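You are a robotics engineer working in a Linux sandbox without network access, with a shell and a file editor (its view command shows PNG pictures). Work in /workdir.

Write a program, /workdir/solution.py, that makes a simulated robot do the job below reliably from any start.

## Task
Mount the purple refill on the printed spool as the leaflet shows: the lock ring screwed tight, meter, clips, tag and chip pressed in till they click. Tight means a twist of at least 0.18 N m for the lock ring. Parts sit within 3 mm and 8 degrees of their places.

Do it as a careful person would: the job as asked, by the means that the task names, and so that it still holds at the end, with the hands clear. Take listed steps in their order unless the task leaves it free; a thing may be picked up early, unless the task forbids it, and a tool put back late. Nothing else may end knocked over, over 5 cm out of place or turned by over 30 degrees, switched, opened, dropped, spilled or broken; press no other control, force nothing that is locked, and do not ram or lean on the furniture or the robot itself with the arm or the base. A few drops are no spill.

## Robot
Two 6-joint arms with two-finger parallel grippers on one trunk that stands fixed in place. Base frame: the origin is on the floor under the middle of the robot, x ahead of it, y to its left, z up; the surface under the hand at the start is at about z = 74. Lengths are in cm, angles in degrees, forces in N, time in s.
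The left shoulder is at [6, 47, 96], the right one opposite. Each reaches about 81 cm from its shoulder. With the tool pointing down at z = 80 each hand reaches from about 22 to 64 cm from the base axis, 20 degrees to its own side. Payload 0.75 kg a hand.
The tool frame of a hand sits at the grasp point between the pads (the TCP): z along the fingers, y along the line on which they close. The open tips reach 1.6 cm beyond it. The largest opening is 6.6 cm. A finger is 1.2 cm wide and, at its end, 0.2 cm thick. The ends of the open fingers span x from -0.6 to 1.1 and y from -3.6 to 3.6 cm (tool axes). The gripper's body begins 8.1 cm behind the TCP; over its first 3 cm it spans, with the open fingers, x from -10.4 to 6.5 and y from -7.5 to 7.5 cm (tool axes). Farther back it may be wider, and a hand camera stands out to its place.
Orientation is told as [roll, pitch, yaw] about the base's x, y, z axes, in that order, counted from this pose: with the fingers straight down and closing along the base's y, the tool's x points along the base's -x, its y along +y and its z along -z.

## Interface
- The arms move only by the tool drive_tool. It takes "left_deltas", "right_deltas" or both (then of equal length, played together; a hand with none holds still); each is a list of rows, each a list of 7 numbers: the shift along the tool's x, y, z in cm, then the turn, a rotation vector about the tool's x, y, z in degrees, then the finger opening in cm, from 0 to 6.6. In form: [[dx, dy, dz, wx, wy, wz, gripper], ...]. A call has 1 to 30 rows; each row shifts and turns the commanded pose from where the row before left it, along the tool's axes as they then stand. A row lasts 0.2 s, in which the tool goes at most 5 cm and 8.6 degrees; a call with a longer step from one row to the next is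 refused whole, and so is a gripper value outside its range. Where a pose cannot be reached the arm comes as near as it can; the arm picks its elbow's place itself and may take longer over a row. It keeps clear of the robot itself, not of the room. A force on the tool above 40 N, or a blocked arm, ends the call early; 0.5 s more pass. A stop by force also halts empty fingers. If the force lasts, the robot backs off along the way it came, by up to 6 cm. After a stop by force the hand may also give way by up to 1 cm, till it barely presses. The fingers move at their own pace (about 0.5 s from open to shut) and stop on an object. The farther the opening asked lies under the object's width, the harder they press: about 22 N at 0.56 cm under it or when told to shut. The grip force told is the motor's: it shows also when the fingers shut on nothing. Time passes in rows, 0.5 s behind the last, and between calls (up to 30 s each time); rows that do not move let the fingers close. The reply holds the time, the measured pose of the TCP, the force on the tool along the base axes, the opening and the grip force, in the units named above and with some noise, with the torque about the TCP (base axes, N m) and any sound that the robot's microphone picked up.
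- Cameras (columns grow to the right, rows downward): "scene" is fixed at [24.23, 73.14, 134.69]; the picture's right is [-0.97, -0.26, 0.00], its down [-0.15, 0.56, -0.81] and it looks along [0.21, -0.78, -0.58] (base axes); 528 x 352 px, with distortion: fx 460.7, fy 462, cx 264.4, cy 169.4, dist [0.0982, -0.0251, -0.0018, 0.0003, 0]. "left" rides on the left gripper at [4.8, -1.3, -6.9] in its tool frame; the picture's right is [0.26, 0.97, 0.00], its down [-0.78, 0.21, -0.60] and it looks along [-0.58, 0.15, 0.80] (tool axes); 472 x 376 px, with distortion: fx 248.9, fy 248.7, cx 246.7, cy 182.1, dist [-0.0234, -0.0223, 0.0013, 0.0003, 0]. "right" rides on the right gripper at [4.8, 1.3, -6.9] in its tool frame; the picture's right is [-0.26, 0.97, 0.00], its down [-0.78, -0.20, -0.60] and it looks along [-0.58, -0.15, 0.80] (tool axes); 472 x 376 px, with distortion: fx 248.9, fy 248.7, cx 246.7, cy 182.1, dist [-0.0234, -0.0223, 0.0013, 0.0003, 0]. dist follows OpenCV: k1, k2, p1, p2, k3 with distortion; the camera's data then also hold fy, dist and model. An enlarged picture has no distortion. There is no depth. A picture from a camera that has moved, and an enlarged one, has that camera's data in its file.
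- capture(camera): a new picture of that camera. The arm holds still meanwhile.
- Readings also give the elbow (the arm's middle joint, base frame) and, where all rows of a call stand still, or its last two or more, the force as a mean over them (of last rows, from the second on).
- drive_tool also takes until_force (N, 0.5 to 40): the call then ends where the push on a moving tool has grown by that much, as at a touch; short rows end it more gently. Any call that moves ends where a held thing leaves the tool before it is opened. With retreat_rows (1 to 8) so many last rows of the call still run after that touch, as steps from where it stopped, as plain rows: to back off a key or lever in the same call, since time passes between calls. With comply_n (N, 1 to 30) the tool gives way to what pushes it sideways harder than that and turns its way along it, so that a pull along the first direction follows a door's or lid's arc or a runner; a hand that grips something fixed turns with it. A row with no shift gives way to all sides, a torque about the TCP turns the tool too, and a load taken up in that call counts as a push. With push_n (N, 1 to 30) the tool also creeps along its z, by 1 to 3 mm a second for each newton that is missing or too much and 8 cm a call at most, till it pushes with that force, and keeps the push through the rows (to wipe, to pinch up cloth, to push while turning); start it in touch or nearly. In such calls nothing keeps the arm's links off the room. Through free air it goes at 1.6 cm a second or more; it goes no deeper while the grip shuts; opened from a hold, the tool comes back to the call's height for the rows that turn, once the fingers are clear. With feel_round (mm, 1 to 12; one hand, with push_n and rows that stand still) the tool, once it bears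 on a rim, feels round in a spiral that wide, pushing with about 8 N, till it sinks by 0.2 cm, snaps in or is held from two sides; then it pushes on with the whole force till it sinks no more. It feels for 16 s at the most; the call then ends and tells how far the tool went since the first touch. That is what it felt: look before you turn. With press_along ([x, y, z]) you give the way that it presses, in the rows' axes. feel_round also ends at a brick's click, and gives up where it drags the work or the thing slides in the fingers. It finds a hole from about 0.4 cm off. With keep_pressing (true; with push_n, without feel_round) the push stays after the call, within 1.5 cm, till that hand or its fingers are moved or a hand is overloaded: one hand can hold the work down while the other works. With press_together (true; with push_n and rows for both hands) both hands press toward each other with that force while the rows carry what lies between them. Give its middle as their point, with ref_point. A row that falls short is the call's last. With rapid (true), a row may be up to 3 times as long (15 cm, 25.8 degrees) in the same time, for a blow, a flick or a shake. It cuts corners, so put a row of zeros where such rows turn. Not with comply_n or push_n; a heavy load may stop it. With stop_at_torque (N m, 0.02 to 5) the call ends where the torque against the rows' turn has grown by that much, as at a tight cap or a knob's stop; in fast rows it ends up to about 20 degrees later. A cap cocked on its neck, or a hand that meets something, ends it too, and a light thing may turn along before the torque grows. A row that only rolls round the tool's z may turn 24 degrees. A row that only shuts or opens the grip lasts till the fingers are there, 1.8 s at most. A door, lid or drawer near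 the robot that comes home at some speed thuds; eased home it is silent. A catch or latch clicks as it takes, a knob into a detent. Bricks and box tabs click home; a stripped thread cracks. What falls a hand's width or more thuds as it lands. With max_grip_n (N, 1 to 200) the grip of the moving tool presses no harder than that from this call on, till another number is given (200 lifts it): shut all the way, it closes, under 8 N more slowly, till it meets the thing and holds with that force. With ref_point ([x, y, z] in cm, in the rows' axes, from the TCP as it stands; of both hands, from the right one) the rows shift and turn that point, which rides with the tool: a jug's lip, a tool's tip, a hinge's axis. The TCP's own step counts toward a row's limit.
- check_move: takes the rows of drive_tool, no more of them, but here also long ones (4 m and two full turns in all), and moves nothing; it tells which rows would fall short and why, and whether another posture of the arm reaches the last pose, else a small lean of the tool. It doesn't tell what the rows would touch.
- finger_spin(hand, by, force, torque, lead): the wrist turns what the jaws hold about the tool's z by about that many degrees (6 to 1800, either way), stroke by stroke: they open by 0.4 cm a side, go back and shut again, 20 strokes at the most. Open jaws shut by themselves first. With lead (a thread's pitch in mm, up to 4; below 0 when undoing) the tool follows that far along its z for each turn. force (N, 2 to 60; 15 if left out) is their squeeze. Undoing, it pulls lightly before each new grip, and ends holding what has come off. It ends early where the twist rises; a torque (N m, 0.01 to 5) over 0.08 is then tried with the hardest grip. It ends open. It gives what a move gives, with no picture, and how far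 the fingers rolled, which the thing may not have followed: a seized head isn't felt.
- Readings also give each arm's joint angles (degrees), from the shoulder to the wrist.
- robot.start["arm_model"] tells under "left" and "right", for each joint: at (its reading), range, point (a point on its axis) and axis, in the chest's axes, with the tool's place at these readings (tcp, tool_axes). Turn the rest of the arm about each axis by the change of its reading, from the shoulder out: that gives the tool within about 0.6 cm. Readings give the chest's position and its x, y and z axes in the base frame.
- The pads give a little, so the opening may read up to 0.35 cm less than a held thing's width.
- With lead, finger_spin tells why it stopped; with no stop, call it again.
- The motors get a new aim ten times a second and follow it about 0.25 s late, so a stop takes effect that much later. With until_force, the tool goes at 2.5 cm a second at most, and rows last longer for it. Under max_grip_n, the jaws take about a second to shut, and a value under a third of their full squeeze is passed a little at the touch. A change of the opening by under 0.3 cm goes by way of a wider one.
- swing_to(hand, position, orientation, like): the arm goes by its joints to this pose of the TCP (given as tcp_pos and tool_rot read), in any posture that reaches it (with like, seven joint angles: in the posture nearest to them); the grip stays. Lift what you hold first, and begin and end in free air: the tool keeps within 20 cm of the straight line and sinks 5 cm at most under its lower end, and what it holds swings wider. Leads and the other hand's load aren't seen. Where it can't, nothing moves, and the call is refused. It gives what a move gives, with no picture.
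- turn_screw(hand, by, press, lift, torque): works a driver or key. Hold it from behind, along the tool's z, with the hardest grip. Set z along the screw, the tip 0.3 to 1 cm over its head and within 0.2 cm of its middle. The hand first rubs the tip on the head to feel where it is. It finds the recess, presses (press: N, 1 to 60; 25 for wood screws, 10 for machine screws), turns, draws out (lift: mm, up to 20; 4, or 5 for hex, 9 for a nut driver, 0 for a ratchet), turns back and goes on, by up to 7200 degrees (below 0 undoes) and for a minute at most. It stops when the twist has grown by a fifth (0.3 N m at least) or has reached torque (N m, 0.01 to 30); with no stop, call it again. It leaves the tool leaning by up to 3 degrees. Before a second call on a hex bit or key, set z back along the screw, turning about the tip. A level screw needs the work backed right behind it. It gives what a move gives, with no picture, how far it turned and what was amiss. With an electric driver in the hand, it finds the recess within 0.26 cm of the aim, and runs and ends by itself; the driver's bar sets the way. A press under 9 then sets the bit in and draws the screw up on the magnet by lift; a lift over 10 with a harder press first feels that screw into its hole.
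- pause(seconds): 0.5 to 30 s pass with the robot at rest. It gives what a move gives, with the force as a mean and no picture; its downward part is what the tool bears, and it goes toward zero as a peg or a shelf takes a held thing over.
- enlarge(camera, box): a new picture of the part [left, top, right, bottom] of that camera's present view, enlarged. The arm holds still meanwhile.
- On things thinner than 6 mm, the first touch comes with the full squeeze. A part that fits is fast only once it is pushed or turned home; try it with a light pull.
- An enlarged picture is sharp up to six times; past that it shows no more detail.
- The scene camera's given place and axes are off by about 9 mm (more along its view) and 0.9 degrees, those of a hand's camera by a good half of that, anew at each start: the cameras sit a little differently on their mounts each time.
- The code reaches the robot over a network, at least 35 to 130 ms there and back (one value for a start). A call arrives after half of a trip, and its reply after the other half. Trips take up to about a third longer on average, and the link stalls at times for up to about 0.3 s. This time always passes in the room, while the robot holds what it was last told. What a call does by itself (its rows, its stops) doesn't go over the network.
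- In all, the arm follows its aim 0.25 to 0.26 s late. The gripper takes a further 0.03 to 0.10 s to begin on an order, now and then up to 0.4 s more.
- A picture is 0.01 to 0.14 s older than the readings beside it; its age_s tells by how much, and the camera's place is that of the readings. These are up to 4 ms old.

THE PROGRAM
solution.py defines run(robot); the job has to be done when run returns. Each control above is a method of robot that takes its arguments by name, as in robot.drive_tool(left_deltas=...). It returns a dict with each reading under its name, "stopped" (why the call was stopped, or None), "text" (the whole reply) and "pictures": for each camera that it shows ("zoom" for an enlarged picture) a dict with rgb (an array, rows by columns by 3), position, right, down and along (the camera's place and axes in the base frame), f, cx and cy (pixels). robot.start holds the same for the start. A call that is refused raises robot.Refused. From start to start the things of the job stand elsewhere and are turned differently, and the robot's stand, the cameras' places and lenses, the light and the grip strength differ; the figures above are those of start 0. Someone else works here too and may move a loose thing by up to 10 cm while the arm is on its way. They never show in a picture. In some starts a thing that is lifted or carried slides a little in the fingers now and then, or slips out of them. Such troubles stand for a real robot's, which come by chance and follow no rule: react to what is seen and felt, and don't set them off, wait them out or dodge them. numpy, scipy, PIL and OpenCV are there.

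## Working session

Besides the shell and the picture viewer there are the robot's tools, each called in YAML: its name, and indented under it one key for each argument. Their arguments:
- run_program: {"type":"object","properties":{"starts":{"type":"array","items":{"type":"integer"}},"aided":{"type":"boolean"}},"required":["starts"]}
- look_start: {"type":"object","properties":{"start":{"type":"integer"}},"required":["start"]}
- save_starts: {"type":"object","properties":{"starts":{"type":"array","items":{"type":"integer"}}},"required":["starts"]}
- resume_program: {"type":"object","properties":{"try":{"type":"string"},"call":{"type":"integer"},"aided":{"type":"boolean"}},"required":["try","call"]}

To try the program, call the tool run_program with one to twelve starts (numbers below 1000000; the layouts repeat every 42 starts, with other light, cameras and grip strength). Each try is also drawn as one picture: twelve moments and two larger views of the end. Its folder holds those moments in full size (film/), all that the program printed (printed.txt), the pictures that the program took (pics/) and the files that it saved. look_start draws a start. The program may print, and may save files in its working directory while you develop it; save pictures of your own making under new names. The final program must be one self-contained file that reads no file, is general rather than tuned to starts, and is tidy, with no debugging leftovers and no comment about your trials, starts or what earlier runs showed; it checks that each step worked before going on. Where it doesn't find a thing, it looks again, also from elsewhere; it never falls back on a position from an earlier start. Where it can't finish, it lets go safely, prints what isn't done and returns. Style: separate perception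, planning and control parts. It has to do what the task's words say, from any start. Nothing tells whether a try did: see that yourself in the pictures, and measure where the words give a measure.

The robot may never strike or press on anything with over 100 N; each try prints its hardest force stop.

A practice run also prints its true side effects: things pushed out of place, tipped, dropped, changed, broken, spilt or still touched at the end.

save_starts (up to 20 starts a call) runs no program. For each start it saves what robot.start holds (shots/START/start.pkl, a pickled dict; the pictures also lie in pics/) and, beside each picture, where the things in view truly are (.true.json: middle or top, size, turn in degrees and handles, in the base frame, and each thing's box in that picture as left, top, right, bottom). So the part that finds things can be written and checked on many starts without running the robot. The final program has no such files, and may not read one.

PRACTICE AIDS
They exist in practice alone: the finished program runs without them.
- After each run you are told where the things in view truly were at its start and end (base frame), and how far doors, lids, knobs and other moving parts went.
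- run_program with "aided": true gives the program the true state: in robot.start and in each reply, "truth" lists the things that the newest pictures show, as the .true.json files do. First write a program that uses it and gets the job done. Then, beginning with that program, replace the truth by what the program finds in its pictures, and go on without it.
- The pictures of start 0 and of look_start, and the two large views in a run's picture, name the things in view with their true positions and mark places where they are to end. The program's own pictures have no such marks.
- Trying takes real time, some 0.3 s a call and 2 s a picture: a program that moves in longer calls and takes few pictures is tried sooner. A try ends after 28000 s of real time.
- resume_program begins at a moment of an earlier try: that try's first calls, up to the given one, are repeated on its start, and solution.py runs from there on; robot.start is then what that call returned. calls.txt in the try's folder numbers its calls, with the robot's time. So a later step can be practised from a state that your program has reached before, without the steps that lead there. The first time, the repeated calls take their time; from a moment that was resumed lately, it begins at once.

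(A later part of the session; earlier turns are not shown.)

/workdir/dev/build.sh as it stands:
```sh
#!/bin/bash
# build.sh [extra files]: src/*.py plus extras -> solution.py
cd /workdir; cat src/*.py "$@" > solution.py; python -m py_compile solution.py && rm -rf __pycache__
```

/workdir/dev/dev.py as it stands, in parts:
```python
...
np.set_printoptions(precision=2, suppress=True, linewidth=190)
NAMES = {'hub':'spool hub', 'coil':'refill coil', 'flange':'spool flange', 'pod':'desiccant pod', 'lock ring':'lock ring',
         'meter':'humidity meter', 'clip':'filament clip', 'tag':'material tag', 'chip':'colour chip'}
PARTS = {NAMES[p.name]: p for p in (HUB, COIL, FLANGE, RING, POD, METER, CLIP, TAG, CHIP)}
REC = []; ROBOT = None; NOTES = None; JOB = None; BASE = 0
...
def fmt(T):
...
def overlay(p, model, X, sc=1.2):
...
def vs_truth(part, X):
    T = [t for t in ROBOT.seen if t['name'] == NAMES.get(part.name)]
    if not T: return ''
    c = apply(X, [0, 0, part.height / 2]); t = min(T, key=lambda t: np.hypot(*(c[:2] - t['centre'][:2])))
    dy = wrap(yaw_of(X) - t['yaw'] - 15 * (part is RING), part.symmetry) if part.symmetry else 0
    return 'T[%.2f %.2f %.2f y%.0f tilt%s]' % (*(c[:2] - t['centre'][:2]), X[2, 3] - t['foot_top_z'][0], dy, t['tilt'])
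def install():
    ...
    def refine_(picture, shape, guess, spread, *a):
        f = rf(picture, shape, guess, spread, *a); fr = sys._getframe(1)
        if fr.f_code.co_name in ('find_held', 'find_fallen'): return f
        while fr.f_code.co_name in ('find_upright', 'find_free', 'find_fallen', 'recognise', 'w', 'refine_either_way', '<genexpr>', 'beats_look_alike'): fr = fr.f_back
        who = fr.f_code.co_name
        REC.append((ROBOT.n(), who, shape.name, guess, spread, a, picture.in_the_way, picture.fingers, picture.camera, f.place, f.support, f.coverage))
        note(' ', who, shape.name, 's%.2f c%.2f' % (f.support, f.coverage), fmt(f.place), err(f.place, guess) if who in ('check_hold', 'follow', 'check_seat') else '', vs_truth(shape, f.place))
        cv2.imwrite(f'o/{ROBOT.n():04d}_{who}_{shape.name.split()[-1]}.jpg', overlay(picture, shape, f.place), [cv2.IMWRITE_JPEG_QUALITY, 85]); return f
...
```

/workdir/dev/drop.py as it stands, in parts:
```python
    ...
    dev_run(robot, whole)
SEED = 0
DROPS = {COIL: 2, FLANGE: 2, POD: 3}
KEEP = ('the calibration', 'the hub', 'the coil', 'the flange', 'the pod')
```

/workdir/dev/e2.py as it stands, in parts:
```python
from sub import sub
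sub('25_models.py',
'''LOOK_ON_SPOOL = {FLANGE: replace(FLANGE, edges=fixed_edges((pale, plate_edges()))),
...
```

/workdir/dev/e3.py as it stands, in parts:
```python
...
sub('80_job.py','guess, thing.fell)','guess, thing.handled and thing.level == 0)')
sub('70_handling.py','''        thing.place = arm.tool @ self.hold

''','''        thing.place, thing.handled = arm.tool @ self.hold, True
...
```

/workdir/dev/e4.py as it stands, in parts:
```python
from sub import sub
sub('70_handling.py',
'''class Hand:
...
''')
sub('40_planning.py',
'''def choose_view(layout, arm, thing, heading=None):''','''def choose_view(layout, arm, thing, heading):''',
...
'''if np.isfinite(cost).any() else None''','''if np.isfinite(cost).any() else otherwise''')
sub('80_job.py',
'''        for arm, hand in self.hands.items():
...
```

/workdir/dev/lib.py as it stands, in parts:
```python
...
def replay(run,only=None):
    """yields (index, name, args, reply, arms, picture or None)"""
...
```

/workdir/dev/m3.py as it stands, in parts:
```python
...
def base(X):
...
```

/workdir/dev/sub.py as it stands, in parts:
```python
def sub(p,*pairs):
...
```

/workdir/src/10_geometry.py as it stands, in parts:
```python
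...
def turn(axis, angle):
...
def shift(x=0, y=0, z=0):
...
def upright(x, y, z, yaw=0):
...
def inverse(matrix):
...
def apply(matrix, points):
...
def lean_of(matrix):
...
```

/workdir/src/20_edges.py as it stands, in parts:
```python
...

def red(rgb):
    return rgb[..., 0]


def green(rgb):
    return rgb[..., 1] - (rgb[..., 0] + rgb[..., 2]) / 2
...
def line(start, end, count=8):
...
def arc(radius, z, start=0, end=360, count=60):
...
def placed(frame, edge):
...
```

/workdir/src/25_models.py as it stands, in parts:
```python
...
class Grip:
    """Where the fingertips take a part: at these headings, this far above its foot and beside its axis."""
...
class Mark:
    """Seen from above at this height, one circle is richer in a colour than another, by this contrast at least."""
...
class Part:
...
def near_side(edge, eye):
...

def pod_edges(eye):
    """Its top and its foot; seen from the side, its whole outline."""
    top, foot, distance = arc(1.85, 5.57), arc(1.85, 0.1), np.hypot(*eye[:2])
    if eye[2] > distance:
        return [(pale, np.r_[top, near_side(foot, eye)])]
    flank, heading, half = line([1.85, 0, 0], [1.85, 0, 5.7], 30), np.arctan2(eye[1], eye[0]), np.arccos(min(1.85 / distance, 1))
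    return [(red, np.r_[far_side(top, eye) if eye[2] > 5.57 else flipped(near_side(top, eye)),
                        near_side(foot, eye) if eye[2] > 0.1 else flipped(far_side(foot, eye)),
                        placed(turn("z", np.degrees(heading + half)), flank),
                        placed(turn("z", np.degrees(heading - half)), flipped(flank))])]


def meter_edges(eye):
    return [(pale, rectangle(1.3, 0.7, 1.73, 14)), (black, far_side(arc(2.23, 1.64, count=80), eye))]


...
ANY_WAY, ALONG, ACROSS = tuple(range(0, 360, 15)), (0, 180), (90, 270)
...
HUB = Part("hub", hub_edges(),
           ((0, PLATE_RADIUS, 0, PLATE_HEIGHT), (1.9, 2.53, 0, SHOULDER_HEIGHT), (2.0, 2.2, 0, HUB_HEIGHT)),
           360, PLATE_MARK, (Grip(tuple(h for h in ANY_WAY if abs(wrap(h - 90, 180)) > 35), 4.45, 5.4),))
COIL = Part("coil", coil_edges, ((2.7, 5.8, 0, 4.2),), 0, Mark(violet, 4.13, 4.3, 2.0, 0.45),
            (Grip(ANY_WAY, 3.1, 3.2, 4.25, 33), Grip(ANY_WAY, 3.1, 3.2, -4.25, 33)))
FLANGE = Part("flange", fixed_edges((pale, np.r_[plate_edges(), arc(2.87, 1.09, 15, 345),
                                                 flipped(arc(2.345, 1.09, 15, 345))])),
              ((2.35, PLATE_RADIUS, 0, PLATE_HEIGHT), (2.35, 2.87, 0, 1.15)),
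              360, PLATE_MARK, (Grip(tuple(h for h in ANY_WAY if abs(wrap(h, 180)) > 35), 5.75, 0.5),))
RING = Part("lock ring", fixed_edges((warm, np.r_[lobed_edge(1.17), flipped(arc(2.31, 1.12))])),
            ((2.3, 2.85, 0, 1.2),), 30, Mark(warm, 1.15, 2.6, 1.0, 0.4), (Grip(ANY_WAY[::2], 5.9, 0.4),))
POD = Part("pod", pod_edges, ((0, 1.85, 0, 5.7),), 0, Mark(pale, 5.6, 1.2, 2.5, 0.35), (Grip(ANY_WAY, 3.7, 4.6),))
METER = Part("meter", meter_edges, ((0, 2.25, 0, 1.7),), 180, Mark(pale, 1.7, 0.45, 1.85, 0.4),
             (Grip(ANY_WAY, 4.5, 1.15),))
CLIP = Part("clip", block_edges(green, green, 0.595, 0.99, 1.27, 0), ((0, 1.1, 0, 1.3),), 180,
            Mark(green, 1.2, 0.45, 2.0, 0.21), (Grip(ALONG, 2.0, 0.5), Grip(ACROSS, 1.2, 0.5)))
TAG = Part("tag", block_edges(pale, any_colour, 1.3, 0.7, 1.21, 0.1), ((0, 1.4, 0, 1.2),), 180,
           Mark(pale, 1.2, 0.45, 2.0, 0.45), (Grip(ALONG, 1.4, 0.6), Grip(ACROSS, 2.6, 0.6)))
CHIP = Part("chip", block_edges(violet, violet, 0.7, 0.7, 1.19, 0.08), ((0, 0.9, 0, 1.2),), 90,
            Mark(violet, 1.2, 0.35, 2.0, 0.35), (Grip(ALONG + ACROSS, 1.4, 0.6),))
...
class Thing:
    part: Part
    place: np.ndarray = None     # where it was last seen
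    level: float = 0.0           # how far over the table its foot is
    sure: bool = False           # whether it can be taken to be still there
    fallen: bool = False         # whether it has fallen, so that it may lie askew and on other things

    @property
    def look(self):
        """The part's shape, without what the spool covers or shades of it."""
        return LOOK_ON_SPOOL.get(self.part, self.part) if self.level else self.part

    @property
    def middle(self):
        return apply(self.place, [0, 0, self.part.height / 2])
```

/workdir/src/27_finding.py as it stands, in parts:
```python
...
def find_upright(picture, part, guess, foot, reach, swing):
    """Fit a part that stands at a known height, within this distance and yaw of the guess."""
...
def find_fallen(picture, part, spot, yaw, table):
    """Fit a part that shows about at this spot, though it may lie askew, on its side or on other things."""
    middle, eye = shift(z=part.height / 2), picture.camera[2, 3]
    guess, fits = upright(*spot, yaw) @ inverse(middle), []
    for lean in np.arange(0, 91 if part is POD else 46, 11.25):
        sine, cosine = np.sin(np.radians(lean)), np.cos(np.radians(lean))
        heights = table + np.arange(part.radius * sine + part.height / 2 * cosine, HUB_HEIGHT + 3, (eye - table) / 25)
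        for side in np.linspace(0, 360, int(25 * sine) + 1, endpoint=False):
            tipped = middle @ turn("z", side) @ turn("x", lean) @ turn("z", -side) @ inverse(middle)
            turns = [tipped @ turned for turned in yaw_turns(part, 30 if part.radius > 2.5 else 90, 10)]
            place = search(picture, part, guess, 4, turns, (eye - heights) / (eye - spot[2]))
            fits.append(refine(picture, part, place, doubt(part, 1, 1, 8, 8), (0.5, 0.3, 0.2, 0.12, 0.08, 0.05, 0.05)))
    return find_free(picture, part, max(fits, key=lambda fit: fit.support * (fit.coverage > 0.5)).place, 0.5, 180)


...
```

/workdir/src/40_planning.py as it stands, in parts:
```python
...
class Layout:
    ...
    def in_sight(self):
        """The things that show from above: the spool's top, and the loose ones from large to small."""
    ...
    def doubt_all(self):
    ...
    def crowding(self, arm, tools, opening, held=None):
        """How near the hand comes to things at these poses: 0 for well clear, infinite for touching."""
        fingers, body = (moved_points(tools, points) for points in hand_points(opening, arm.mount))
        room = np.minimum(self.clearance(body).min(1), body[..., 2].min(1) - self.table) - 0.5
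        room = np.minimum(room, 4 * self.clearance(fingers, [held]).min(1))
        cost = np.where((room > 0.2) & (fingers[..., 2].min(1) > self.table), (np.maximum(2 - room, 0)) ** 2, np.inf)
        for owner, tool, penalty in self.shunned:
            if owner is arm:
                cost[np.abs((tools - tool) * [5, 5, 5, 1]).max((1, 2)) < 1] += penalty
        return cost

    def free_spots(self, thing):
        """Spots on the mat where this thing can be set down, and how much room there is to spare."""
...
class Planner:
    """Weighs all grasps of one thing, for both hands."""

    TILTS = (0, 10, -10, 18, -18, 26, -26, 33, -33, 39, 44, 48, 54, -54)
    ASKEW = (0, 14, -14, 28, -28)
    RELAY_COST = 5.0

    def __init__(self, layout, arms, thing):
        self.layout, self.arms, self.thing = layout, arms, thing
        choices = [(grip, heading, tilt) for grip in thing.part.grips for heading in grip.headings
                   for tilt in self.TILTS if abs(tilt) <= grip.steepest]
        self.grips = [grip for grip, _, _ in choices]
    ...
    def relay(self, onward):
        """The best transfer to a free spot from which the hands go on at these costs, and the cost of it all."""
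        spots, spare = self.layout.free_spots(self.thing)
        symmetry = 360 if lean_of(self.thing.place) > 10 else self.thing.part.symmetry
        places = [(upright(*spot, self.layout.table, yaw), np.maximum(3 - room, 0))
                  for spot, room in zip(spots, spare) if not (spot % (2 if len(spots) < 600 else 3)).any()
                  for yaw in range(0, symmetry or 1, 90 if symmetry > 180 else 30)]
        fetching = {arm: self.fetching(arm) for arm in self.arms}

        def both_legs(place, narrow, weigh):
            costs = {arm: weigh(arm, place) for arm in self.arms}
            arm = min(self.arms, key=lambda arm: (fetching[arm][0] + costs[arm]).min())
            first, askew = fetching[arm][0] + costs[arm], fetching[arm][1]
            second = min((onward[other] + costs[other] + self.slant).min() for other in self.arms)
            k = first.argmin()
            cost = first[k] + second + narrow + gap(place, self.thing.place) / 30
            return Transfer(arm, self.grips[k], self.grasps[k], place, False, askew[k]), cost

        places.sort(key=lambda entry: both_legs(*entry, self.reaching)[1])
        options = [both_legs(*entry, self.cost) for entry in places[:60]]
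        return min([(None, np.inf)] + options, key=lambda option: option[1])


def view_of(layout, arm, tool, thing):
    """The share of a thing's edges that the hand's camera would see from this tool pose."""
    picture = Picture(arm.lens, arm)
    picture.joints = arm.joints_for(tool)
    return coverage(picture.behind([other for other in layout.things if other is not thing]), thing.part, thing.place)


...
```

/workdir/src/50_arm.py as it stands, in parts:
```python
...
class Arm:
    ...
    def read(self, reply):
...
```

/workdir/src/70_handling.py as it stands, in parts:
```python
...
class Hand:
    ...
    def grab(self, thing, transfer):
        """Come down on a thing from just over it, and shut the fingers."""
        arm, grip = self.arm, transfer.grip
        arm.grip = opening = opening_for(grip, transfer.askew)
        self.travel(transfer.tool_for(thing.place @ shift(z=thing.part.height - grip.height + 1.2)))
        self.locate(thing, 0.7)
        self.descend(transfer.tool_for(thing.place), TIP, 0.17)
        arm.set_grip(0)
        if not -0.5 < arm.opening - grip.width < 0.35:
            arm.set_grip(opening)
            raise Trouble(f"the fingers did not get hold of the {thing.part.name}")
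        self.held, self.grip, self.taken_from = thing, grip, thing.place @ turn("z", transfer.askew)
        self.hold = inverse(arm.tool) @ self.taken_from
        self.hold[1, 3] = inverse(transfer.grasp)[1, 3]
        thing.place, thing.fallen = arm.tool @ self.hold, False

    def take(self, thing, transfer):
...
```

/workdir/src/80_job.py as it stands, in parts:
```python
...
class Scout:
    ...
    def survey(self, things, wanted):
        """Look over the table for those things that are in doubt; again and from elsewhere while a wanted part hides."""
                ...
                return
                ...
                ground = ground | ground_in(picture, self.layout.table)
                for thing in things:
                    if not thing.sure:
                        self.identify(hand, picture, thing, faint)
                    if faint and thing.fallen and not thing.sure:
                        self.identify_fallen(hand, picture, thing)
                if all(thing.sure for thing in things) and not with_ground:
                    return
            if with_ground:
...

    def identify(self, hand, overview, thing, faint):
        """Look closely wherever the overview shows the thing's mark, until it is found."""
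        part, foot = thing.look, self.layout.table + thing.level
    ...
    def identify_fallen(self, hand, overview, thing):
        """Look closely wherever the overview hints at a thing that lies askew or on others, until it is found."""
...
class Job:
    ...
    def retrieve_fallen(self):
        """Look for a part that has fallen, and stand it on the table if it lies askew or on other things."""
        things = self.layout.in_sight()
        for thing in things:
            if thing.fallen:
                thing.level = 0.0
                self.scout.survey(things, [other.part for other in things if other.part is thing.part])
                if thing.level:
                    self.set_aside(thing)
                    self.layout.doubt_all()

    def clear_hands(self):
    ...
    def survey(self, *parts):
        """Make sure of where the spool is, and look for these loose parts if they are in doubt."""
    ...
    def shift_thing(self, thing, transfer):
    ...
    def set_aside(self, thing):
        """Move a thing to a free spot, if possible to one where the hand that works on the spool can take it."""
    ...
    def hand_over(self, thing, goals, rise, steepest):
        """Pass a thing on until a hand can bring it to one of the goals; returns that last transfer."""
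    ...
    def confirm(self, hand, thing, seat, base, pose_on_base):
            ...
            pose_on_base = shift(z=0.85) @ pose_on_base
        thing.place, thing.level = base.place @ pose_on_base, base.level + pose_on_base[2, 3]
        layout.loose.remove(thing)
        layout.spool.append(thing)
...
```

```bash
cd /workdir; for s in 5 10 13; do echo == $s; grep -E "FORCED|PRINT Tr|take|identify_fallen .* s(0\.[789]|1\.)|locate pod|check_hold pod|put_down|!!" runs/033_start$s/notes.txt | awk '/FORCED DROP pod/{f=1} f' | sed 's/  */ /g; s/\[ /[/g' | cut -c1-150 | head -44; done
```

```text
== 5
#535 FORCED DROP pod leg 1 f=0.85 [2. 22.4 6. 9.25 0.31]
#536 PRINT Trouble with the pod: the pod slipped out of the fingers.
#603 identify_fallen pod s1.00 c1.00 (28.32 -11.51 75.71 y68.2 l85.3) T[0.07 0.39 1.91 y0 tilt90]
#605 take pod left final=False w=3.7 askew=0 from (30.79 -6.01 76.89 y-112.7 l52.3) to (51.00 24.68 80.05 y90.0 l33.0) t=672
#608 locate pod s0.80 c1.00 (28.50 -11.52 76.05 y67.8 l82.0) T[0.27 0.35 2.25 y0 tilt90]
#611 locate pod s0.75 c0.86 (28.62 -11.98 75.25 y69.2 l81.5) T[0.31 -0.08 1.45 y0 tilt90]
#617 check_hold pod s0.73 c0.95 (28.69 -12.02 75.27 y69.5 l81.5) [-0.01 -0.01 0.02 0.02 -0.06 0.32] T[0.36 -0.11 1.57 y0 tilt90] open 3.60
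#619 check_hold pod s0.72 c0.95 (28.48 -11.65 75.90 y70.7 l80.8) [0. -0. 0.01 -0.08 0.03 0.03] T[0.35 -0.05 1.50 y0 tilt91] open 3.60
#619 put_down (51.00 24.00 73.95 y-90.0 l0.0)
#625 check_hold pod s0.88 c0.95 (50.70 24.71 74.70 y-89.7 l8.1) [-0.01 0.68 0.06 8.06 -0.3 -0.19] T[0.05 0.11 0.20 y0 tilt171] open 3.60
#629 locate pod s1.00 c1.00 (51.24 23.98 73.88 y-90.0 l0.2) T[0.24 0.19 -0.12 y0 tilt180]
#645 take pod left final=True w=3.7 askew=0.0 from (51.15 23.78 80.15 y-30.0 l0.0) to (42.31 14.19 83.05 y17.0 l0.6) t=743
#647 locate pod s0.99 c1.00 (51.21 23.92 73.92 y-90.0 l0.2) T[0.22 0.12 -0.08 y0 tilt180]
#650 locate pod s1.00 c1.00 (51.21 23.91 73.93 y-90.0 l0.3) T[0.22 0.11 -0.07 y0 tilt180]
#655 check_hold pod s0.97 c0.88 (51.28 23.99 73.94 y-90.0 l0.6) [0.01 -0.03 0.01 -0.36 0.22 0. ] T[0.20 0.11 -0.06 y0 tilt180] open 3.57
#657 check_hold pod s0.99 c0.89 (51.13 24.03 75.51 y-90.0 l0.7) [-0. -0. 0. -0.01 0.01 0. ] T[0.26 0.03 -0.09 y0 tilt180] open 3.57
#659 FORCED DROP pod leg 2 f=0.75 [1. 3.86 7. 9.38 0.76]
#660 PRINT Trouble with the pod: the pod slipped out of the fingers.
#688 take pod left final=True w=3.7 askew=0.0 from (47.82 21.41 80.15 y32.1 l0.0) to (42.24 14.07 83.06 y-27.9 l0.4) t=786
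#690 locate pod s0.96 c1.00 (47.76 21.36 73.93 y-72.9 l0.3) T[0.27 0.07 -0.07 y0 tilt180]
#693 locate pod s0.97 c0.84 (47.80 21.37 73.94 y-72.9 l0.3) T[0.32 0.07 -0.06 y0 tilt180]
#697 check_hold pod s0.75 c0.89 (47.78 21.41 73.94 y-72.9 l0.6) [0.01 -0. -0.01 -0.18 0.18 0. ] T[0.31 0.12 -0.06 y0 tilt180] open 3.57
#699 check_hold pod s0.86 c0.90 (47.56 21.49 75.66 y-73.0 l0.8) [0.01 0.01 -0. 0.12 -0.06 -0. ] T[0.30 0.08 -0.04 y0 tilt180] open 3.57
#700 FORCED DROP pod leg 1 f=0.26 [7. 9.31 0.1 ]
#711 PRINT Trouble with the pod: the pod is not on its seat.
#785 identify_fallen pod s0.87 c0.78 (40.57 27.52 72.14 y-137.1 l82.2) T[0.82 1.46 -1.36 y0 tilt90]
#785 PRINT Trouble with the pod: there is no way to move the pod.
#858 identify_fallen pod s0.82 c0.81 (40.86 27.63 72.05 y-120.1 l81.6) T[1.10 1.56 -1.45 y0 tilt90]
#858 PRINT Trouble with the pod: there is no way to move the pod.
#930 identify_fallen pod s0.83 c0.85 (45.39 24.43 73.19 y41.1 l80.8) T[0.97 1.53 -0.31 y0 tilt90]
#930 PRINT Trouble with the pod: there is no way to move the pod.
== 10
#520 FORCED DROP pod leg 3 f=0.37 [0. 6.53 7. 9.14 0.17]
#531 PRINT Trouble with the pod: the pod is not on its seat.
#594 identify_fallen pod s1.00 c1.00 (40.54 22.31 75.80 y-47.4 l86.4) T[-0.08 -0.22 2.10 y0 tilt90]
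#594 PRINT Trouble with the pod: there is no way to move the pod.
#652 identify_fallen pod s1.00 c1.00 (40.52 22.28 75.81 y-33.4 l86.1) T[-0.10 -0.24 2.11 y0 tilt90]
#652 PRINT Trouble with the pod: there is no way to move the pod.
#710 identify_fallen pod s1.00 c1.00 (40.47 22.35 75.76 y-43.5 l86.3) T[-0.15 -0.17 2.06 y0 tilt90]
#712 take pod left final=False w=3.7 askew=0 from (38.60 16.58 76.56 y-100.3 l36.4) to (42.30 24.30 80.00 y-135.0 l54.0) t=797
#715 locate pod s0.77 c1.00 (40.65 22.39 76.04 y-168.7 l89.3) T[0.09 -0.15 2.34 y0 tilt90]
#717 PRINT Trouble with the pod: the hand did not get where it was sent.
#718 PRINT Trouble with the pod: the hand did not get where it was sent.
#778 identify_fallen pod s0.97 c1.00 (40.52 22.33 75.87 y-32.6 l86.4) T[-0.10 -0.20 2.17 y0 tilt90]
#780 take pod left final=False w=3.7 askew=0 from (38.61 16.58 76.92 y81.2 l54.6) to (42.59 24.34 80.00 y30.0 l33.0) t=871
#783 locate pod s0.89 c1.00 (40.70 22.24 75.89 y-31.3 l88.3) T[0.15 -0.31 2.19 y0 tilt90]
#786 locate pod s0.63 c1.00 (40.83 22.69 75.84 y-179.7 l89.9) T[0.26 0.14 2.14 y0 tilt90]
#789 check_hold pod s0.61 c0.90 (40.83 22.70 75.84 y-32.0 l89.9) [0.01 0.01 0. -0.24 0.07 -0.43] T[0.24 0.16 2.04 y0 tilt90] open 3.56
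#791 check_hold pod s0.61 c0.90 (40.72 22.90 77.46 y-179.9 l90.0) [-0. -0.02 0. -0.18 0.05 -0.08] T[0.24 0.16 2.16 y0 tilt90] open 3.56
#791 put_down (42.00 24.00 73.90 y-90.0 l0.0)
#795 check_hold pod s0.96 c0.95 (42.01 24.01 75.82 y-90.1 l0.3) [-0.02 0.01 0.22 0.01 0.06 -0. ] T[0.12 -0.28 -0.08 y0 tilt179] open 3.56
#800 locate pod s1.00 c1.00 (42.23 23.96 73.86 y-90.0 l0.0) T[0.13 -0.34 -0.14 y0 tilt180]
#831 take pod left final=True w=3.7 askew=0.0 from (42.06 23.82 80.19 y-30.0 l10.0) to (48.96 11.12 83.05 y-28.3 l9.8) t=929
#833 locate pod s0.98 c1.00 (42.25 23.87 73.90 y-90.0 l0.2) T[0.15 -0.43 -0.10 y0 tilt180]
#835 locate pod s0.98 c1.00 (42.26 23.94 73.89 y-90.0 l0.1) T[0.15 -0.36 -0.11 y0 tilt180]
#839 check_hold pod s0.96 c0.81 (42.24 24.05 73.91 y-90.0 l0.2) [-0.07 0.02 0.01 -0.04 0.26 0. ] T[0.15 -0.35 -0.09 y0 tilt180] open 3.56
#841 check_hold pod s0.96 c0.81 (42.19 24.09 75.79 y-90.0 l0.5) [-0. 0. 0. 0.02 0.01 -0. ] T[0.11 -0.32 -0.11 y0 tilt179] open 3.56
#844 FORCED DROP pod leg 3 f=0.70 [0. 5.46 7. 9.1 0.14]
#845 !! drive_tool ['heard: thud']
#855 PRINT Trouble with the pod: the pod is not on its seat.
== 13
#485 FORCED DROP pod leg 3 f=0.89 [0. 18.25 7. 9.12 0.21]
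#496 PRINT Trouble with the pod: the pod is not on its seat.
#578 identify_fallen pod s0.90 c1.00 (47.11 26.36 78.91 y-29.5 l0.2) T[-0.20 0.16 0.01 y0 tilt1]
#580 take pod left final=False w=3.7 askew=0 from (47.24 26.23 85.11 y-44.5 l0.2) to (39.19 26.95 80.14 y-15.0 l0.0) t=593
#583 locate pod s0.98 c1.00 (47.33 26.16 78.92 y-29.5 l0.5) T[0.00 -0.03 0.02 y0 tilt1]
#586 locate pod s0.98 c1.00 (47.25 26.18 78.92 y-29.5 l0.4) T[-0.07 -0.01 0.02 y0 tilt1]
#590 check_hold pod s0.89 c0.80 (47.34 26.16 78.91 y-29.5 l0.7) [0.02 -0.09 -0.01 -0.47 0.26 -0. ] T[0.04 -0.10 0.01 y0 tilt1] open 3.55
#592 check_hold pod s0.88 c0.82 (47.10 26.30 80.57 y-29.6 l0.6) [0. 0. -0. 0. -0.01 0. ] T[0.01 -0.08 -0.03 y0 tilt1] open 3.55
#592 put_down (39.00 27.00 73.94 y0.0 l0.0)
#598 check_hold pod s0.94 c0.82 (38.97 26.88 75.69 y0.3 l0.3) [-0. -0. -0. -0.04 0.02 0. ] T[0.08 -0.01 -0.01 y0 tilt0] open 3.55
#603 locate pod s1.00 c1.00 (39.15 27.03 73.96 y0.0 l0.2) T[0.06 -0.07 -0.04 y0 tilt0]
#633 take pod left final=True w=3.7 askew=0.0 from (39.57 27.08 80.14 y-30.0 l0.0) to (52.03 22.69 82.97 y-59.6 l0.4) t=645
#635 locate pod s1.00 c1.00 (39.17 27.03 73.98 y0.0 l0.2) T[0.08 -0.07 -0.02 y0 tilt0]
#637 locate pod s0.99 c1.00 (39.11 27.03 73.97 y-0.0 l0.2) T[0.02 -0.07 -0.03 y0 tilt0]
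#641 check_hold pod s0.94 c0.81 (39.13 26.94 73.97 y-0.0 l0.1) [0.06 -0.03 0. 0. -0.08 -0. ] T[0.04 -0.07 -0.03 y0 tilt0] open 3.55
#643 check_hold pod s0.90 c0.84 (39.00 27.01 75.98 y-0.0 l0.3) [0. 0. 0. 0.02 -0.01 -0. ] T[0.01 -0.10 -0.02 y0 tilt0] open 3.55
#646 FORCED DROP pod leg 3 f=0.74 [0. 4.48 7. 8.97 0.31]
#657 PRINT Trouble with the pod: the pod is not on its seat.
#726 identify_fallen pod s1.00 c0.93 (41.68 23.58 75.84 y-34.2 l85.3) T[-0.25 0.16 2.04 y0 tilt90]
#728 take pod left final=False w=3.7 askew=0 from (38.16 18.56 76.79 y-124.7 l37.3) to (41.56 9.00 80.14 y-0.0 l48.0) t=734
#730 locate pod s0.70 c1.00 (41.90 23.57 76.10 y144.9 l89.5) T[-0.00 0.12 2.30 y0 tilt90]
#733 locate pod s0.40 c0.70 (42.20 24.08 75.95 y144.9 l89.6) T[0.29 0.63 2.15 y0 tilt90]
#733 PRINT Trouble with the pod: the pod is not where it was.
#802 identify_fallen pod s1.00 c0.87 (41.79 23.55 75.86 y-34.8 l85.2) T[-0.14 0.13 2.06 y0 tilt90]
#804 take pod left final=False w=3.7 askew=0 from (38.36 18.47 76.80 y-131.3 l39.5) to (39.12 27.43 80.14 y-105.0 l48.0) t=812
#806 locate pod s0.46 c1.00 (41.78 23.42 75.55 y-34.0 l83.3) T[-0.11 -0.02 1.75 y0 tilt90]
#806 PRINT Trouble with the pod: the pod is not where it was.
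#875 identify_fallen pod s1.00 c0.89 (38.45 18.92 76.20 y145.2 l86.1) T[-0.22 0.15 2.40 y0 tilt90]
#875 PRINT Trouble with the pod: there is no way to move the pod.
#942 identify_fallen pod s1.00 c0.97 (38.50 18.92 76.25 y145.0 l86.1) T[-0.17 0.15 2.45 y0 tilt90]
#942 PRINT Trouble with the pod: there is no way to move the pod.
```

```bash
cd /workdir && python dev/mont.py /tmp/m.png 3 0.8 runs/033_start5/o/0603*pod* runs/033_start5/o/0608*pod* runs/033_start5/o/0611*pod* runs/033_start13/o/0726*pod* runs/033_start13/o/0730*pod* runs/033_start13/o/0733*pod* runs/033_start5/o/0785*pod* runs/033_start10/o/0783*pod* runs/033_start10/o/0786*pod*
```

```text
(no output)
```

View /tmp/m.png

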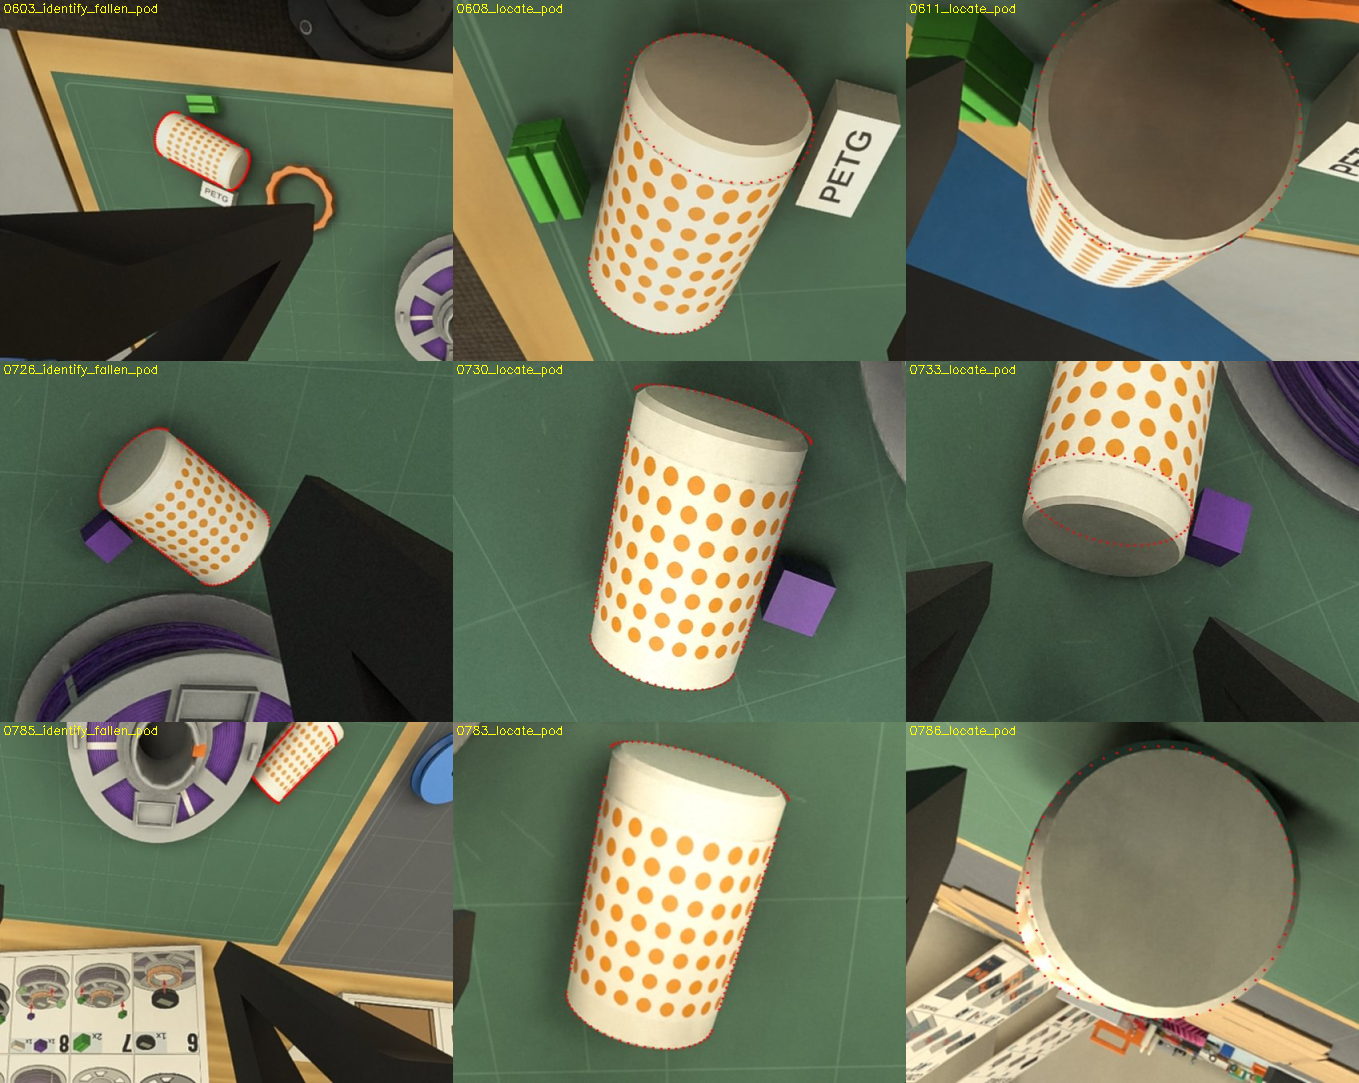

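```bash
cd /workdir/dev && cat > e1.py <<'EOF'
from sub import sub
s=open('/workdir/src/25_models.py').read()
a=s.index('def pod_edges(eye):'); b=s.index('def meter_edges(')
s=s[:a]+'''def pod_edges(eye):
    return [(pale, np.r_[arc(1.85, 5.57), near_side(arc(1.85, 0.1), eye)])]


def tipped_pod_edges(eye):
    """The end that faces the eye, the outline of the other end, and the flanks."""
    eye = apply(inverse(POD_AXIS), eye)
    end, radius = np.sign(eye[2]), max(np.hypot(*eye[:2]), 1.85)
    heading, half = np.degrees([np.arctan2(eye[1], eye[0]), np.arccos(1.85 / radius)])
    flanks = [placed(turn("z", heading + side), line([1.85, 0, -2.6], [1.85, 0, 2.6], 24)) for side in (half, -half)]
    edge = np.concatenate([arc(1.73, 2.85 * end, count=40), near_side(arc(1.83, -2.73 * end), eye), *flanks])
    return [(any_colour, placed(POD_AXIS, edge))]


'''+s[b:]
open('/workdir/src/25_models.py','w').write(s)
sub('25_models.py',
'''METER = Part("meter",''','''POD_AXIS = shift(z=1.85) @ turn("y", 90)
TIPPED_POD = Part("tipped pod", tipped_pod_edges, ((0, 3.0, 0, 3.7),), 180, Mark(pale, 1.85, 0.9, 4.2, 0.35),
                  (Grip(ALONG, 3.7, 1.0), Grip(ACROSS, 5.7, 1.4)))
METER = Part("meter",''',
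'''    fallen: bool = False         # whether it has fallen, so that it may lie askew and on other things
''','''    fallen: bool = False         # whether it has fallen, so that it may lie tipped, askew or on other things

    @property
    def shapes(self):
        return (POD, TIPPED_POD) if self.fallen and self.part in (POD, TIPPED_POD) else (self.part,)
''')
sub('20_edges.py','''def red(rgb):
    return rgb[..., 0]


''','')
sub('40_planning.py',
'''48, 54, -54)''','''48, 54)''',
'''        cost = np.where((room > 0.2) & (fingers[..., 2].min(1) > self.table), (np.maximum(2 - room, 0)) ** 2, np.inf)
''','''        cost = np.where(room > 0.2, (np.maximum(2 - room, 0)) ** 2, np.inf)
''',
'''        symmetry = 360 if lean_of(self.thing.place) > 10 else self.thing.part.symmetry
''','''        symmetry = self.thing.part.symmetry
''',
'''def view_of(layout, arm, tool, thing):''','''def standing_poses(layout, pod):
    """Poses of the tipped pod in which it stands on either end, at free spots nearby."""
    spots, spare = layout.free_spots(pod)
    order = np.argsort(np.hypot(*(spots - pod.place[:2, 3]).T) / 10 - np.minimum(spare, 5))
    return [upright(*spot, layout.table + POD.height / 2, yaw) @ turn("y", end) @ inverse(POD_AXIS)
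            for spot in spots[order[:180:6]] for yaw in range(0, 360, 45) for end in (0, 180)]


def view_of(layout, arm, tool, thing):''')
sub('27_finding.py',
'''though it may lie askew, on its side or on other things.''','''though it may lie askew or on other things.''',
'''    for lean in np.arange(0, 91 if part is POD else 46, 11.25):''','''    for lean in range(0, 45, 11):''',
'''30 if part.radius > 2.5 else 90, 10)''','''30 if part.symmetry == 360 else 90, 10)''')
sub('70_handling.py',
'''        thing.place, thing.fallen = arm.tool @ self.hold, False
''','''        thing.place = arm.tool @ self.hold
''')
sub('80_job.py',
'''                for thing in things:
                    if not thing.sure:
                        self.identify(hand, picture, thing, faint)
                    if faint and thing.fallen and not thing.sure:
                        self.identify_fallen(hand, picture, thing)
''','''                for thing in things:
                    self.look_for(hand, picture, thing, faint)
''',
'''    def identify(self, hand, overview, thing, faint):
''','''    def look_for(self, hand, overview, thing, faint):
        for shape in thing.shapes:
            if not thing.sure:
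                thing.part = shape
                self.identify(hand, overview, thing, faint)
            if not thing.sure and thing.fallen and faint:
                self.identify_fallen(hand, overview, thing)

    def identify(self, hand, overview, thing, faint):
''',
'''        """Look for a part that has fallen, and stand it on the table if it lies askew or on other things."""
        things = self.layout.in_sight()
        for thing in things:
            if thing.fallen:
                thing.level = 0.0
                self.scout.survey(things, [other.part for other in things if other.part is thing.part])
                if thing.level:
                    self.set_aside(thing)
                    self.layout.doubt_all()
''','''        """Look for the parts that have fallen, and stand those on the table that lie tipped, askew or on others."""
        things = self.layout.in_sight()
        for thing in [thing for thing in things if thing.fallen]:
            thing.level = 0.0
            self.scout.survey(things, [other.part for other in things if other.part is thing.part])
            if thing.sure and thing.part is TIPPED_POD:
                self.shift_thing(thing, self.hand_over(thing, standing_poses(self.layout, thing), 4, 55))
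                self.layout.doubt_all()
            elif thing.level:
                self.set_aside(thing)
                self.layout.doubt_all()
''',
'''        thing.place, thing.level = base.place @ pose_on_base, base.level + pose_on_base[2, 3]
''','''        thing.place, thing.level, thing.fallen = base.place @ pose_on_base, base.level + pose_on_base[2, 3], False
''')
s=open('dev.py').read()
s=s.replace("'chip':'colour chip'}","'chip':'colour chip', 'tipped pod':'desiccant pod '}").replace("for p in (HUB, COIL, FLANGE, RING, POD, METER, CLIP, TAG, CHIP)}","for p in (HUB, COIL, FLANGE, RING, POD, METER, CLIP, TAG, CHIP, TIPPED_POD)}").replace("if t['name'] == NAMES.get(part.name)]","if t['name'] == NAMES.get(part.name, '').strip()]")
open('dev.py','w').write(s)
EOF
python e1.py; rm e1.py
cat > t21.py <<'EOF'
from lib import *
out=[]
for run,calls in (('033_start5',(603,608,611,785,858,930)),('033_start13',(726,730,733,802,806,875)),('033_start10',(594,715,783,786))):
    for i,n,k,r,arms,p in replay(run,set(calls)):
        t=[t for t in r['truth'] if t['name']=='desiccant pod'][0]
        g=upright(t['centre'][0]+.5,t['centre'][1]-.4,74,0)
        t0=time.time(); f=find_upright(p,TIPPED_POD,g,74,1.5,180); f2=find_upright(p,POD,g,74,1.0,180)
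        print(run,i,'s%.2f c%.2f'%(f.support,f.coverage),fmt(f.place),np.round(apply(f.place,[0,0,1.85])-t['centre'],2),'%.1fs'%(time.time()-t0),'upright model %.2f'%f2.support)
        cv2.imwrite(f'/tmp/tp_{len(out):02d}.jpg',overlay(p,TIPPED_POD,f.place)); out.append(1)
EOF
python t21.py; python mont.py /tmp/m.png 4 0.6 /tmp/tp_*.jpg
```

```text
033_start5 603 s0.98 c1.00 (29.46 -8.93 74.09 y64.5 l0.2) [0.06 0.37 0.04] 0.1s upright model 0.34
033_start5 608 s0.78 c1.00 (29.61 -9.24 74.17 y63.9 l0.4) [0.22 0.07 0.12] 0.1s upright model 0.17
033_start5 611 s0.42 c1.00 (28.92 -10.99 73.95 y62.4 l0.0) [-0.48 -1.69 -0.1 ] 0.1s upright model 0.00
033_start5 785 s0.76 c0.78 (41.96 24.60 74.04 y-30.7 l0.1) [-0.14  0.1  -0.01] 0.1s upright model 0.38
033_start5 858 s0.76 c0.78 (42.21 24.70 74.02 y-30.8 l0.1) [ 0.11  0.2  -0.03] 0.1s upright model 0.47
033_start5 930 s0.69 c0.83 (42.16 24.70 74.06 y-30.8 l0.1) [0.05 0.2  0.01] 0.1s upright model 0.46
033_start13 726 s0.98 c0.92 (40.13 21.33 74.07 y55.6 l0.1) [-0.17  0.23  0.02] 0.1s upright model 0.28
033_start13 730 s0.83 c1.00 (40.24 21.15 74.10 y55.6 l0.3) [-0.05  0.06  0.05] 0.1s upright model 0.11
033_start13 733 s0.96 c0.70 (40.15 21.08 74.04 y55.4 l0.2) [-0.15 -0.03 -0.01] 0.1s upright model 0.32
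033_start13 802 s0.96 c0.85 (40.23 21.30 74.09 y55.7 l0.1) [-0.06  0.21  0.04] 0.1s upright model 0.30
033_start13 806 s0.84 c1.00 (40.23 21.13 74.09 y55.7 l0.4) [-0.06  0.04  0.04] 0.1s upright model 0.23
033_start13 875 s0.98 c0.88 (40.12 21.28 74.07 y55.6 l0.2) [-0.18  0.18  0.02] 0.1s upright model 0.25
033_start10 594 s0.93 c1.00 (39.75 19.63 74.10 y74.7 l0.2) [-0.05 -0.18  0.05] 0.1s upright model 0.33
033_start10 715 s0.78 c1.00 (39.90 19.55 73.99 y74.6 l0.3) [ 0.1  -0.25 -0.06] 0.1s upright model 0.14
033_start10 783 s0.91 c1.00 (39.97 19.57 74.07 y74.5 l0.4) [ 0.17 -0.24  0.02] 0.1s upright model 0.28
033_start10 786 s0.91 c1.00 (40.05 19.88 73.97 y73.7 l0.7) [ 0.25  0.06 -0.08] 0.1s upright model 0.00
```

View /tmp/m.png

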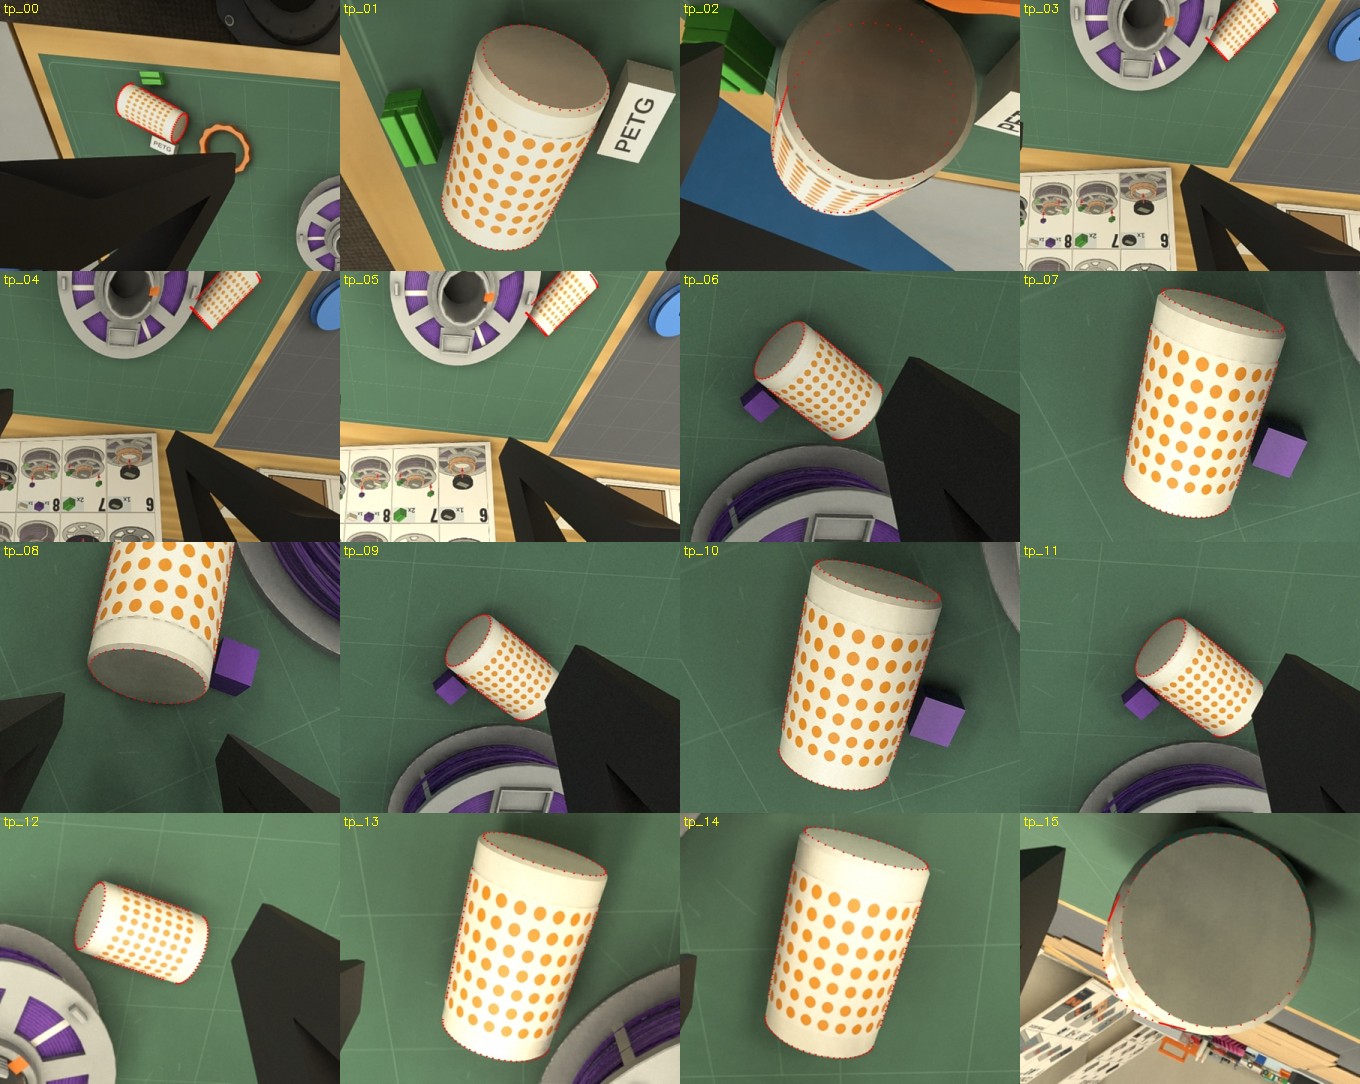

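```bash
cd /workdir && python - <<'EOF'
s=open('dev/drop.py').read()
s=s.replace("DROPS = {COIL: 2, FLANGE: 2, POD: 3}","DROPS = {POD: 3}").replace("SEED = 0","SEED = 1")
open('dev/drop.py','w').write(s)
EOF
dev/build.sh dev/dev.py dev/drop.py
```

```text
(no output)
```

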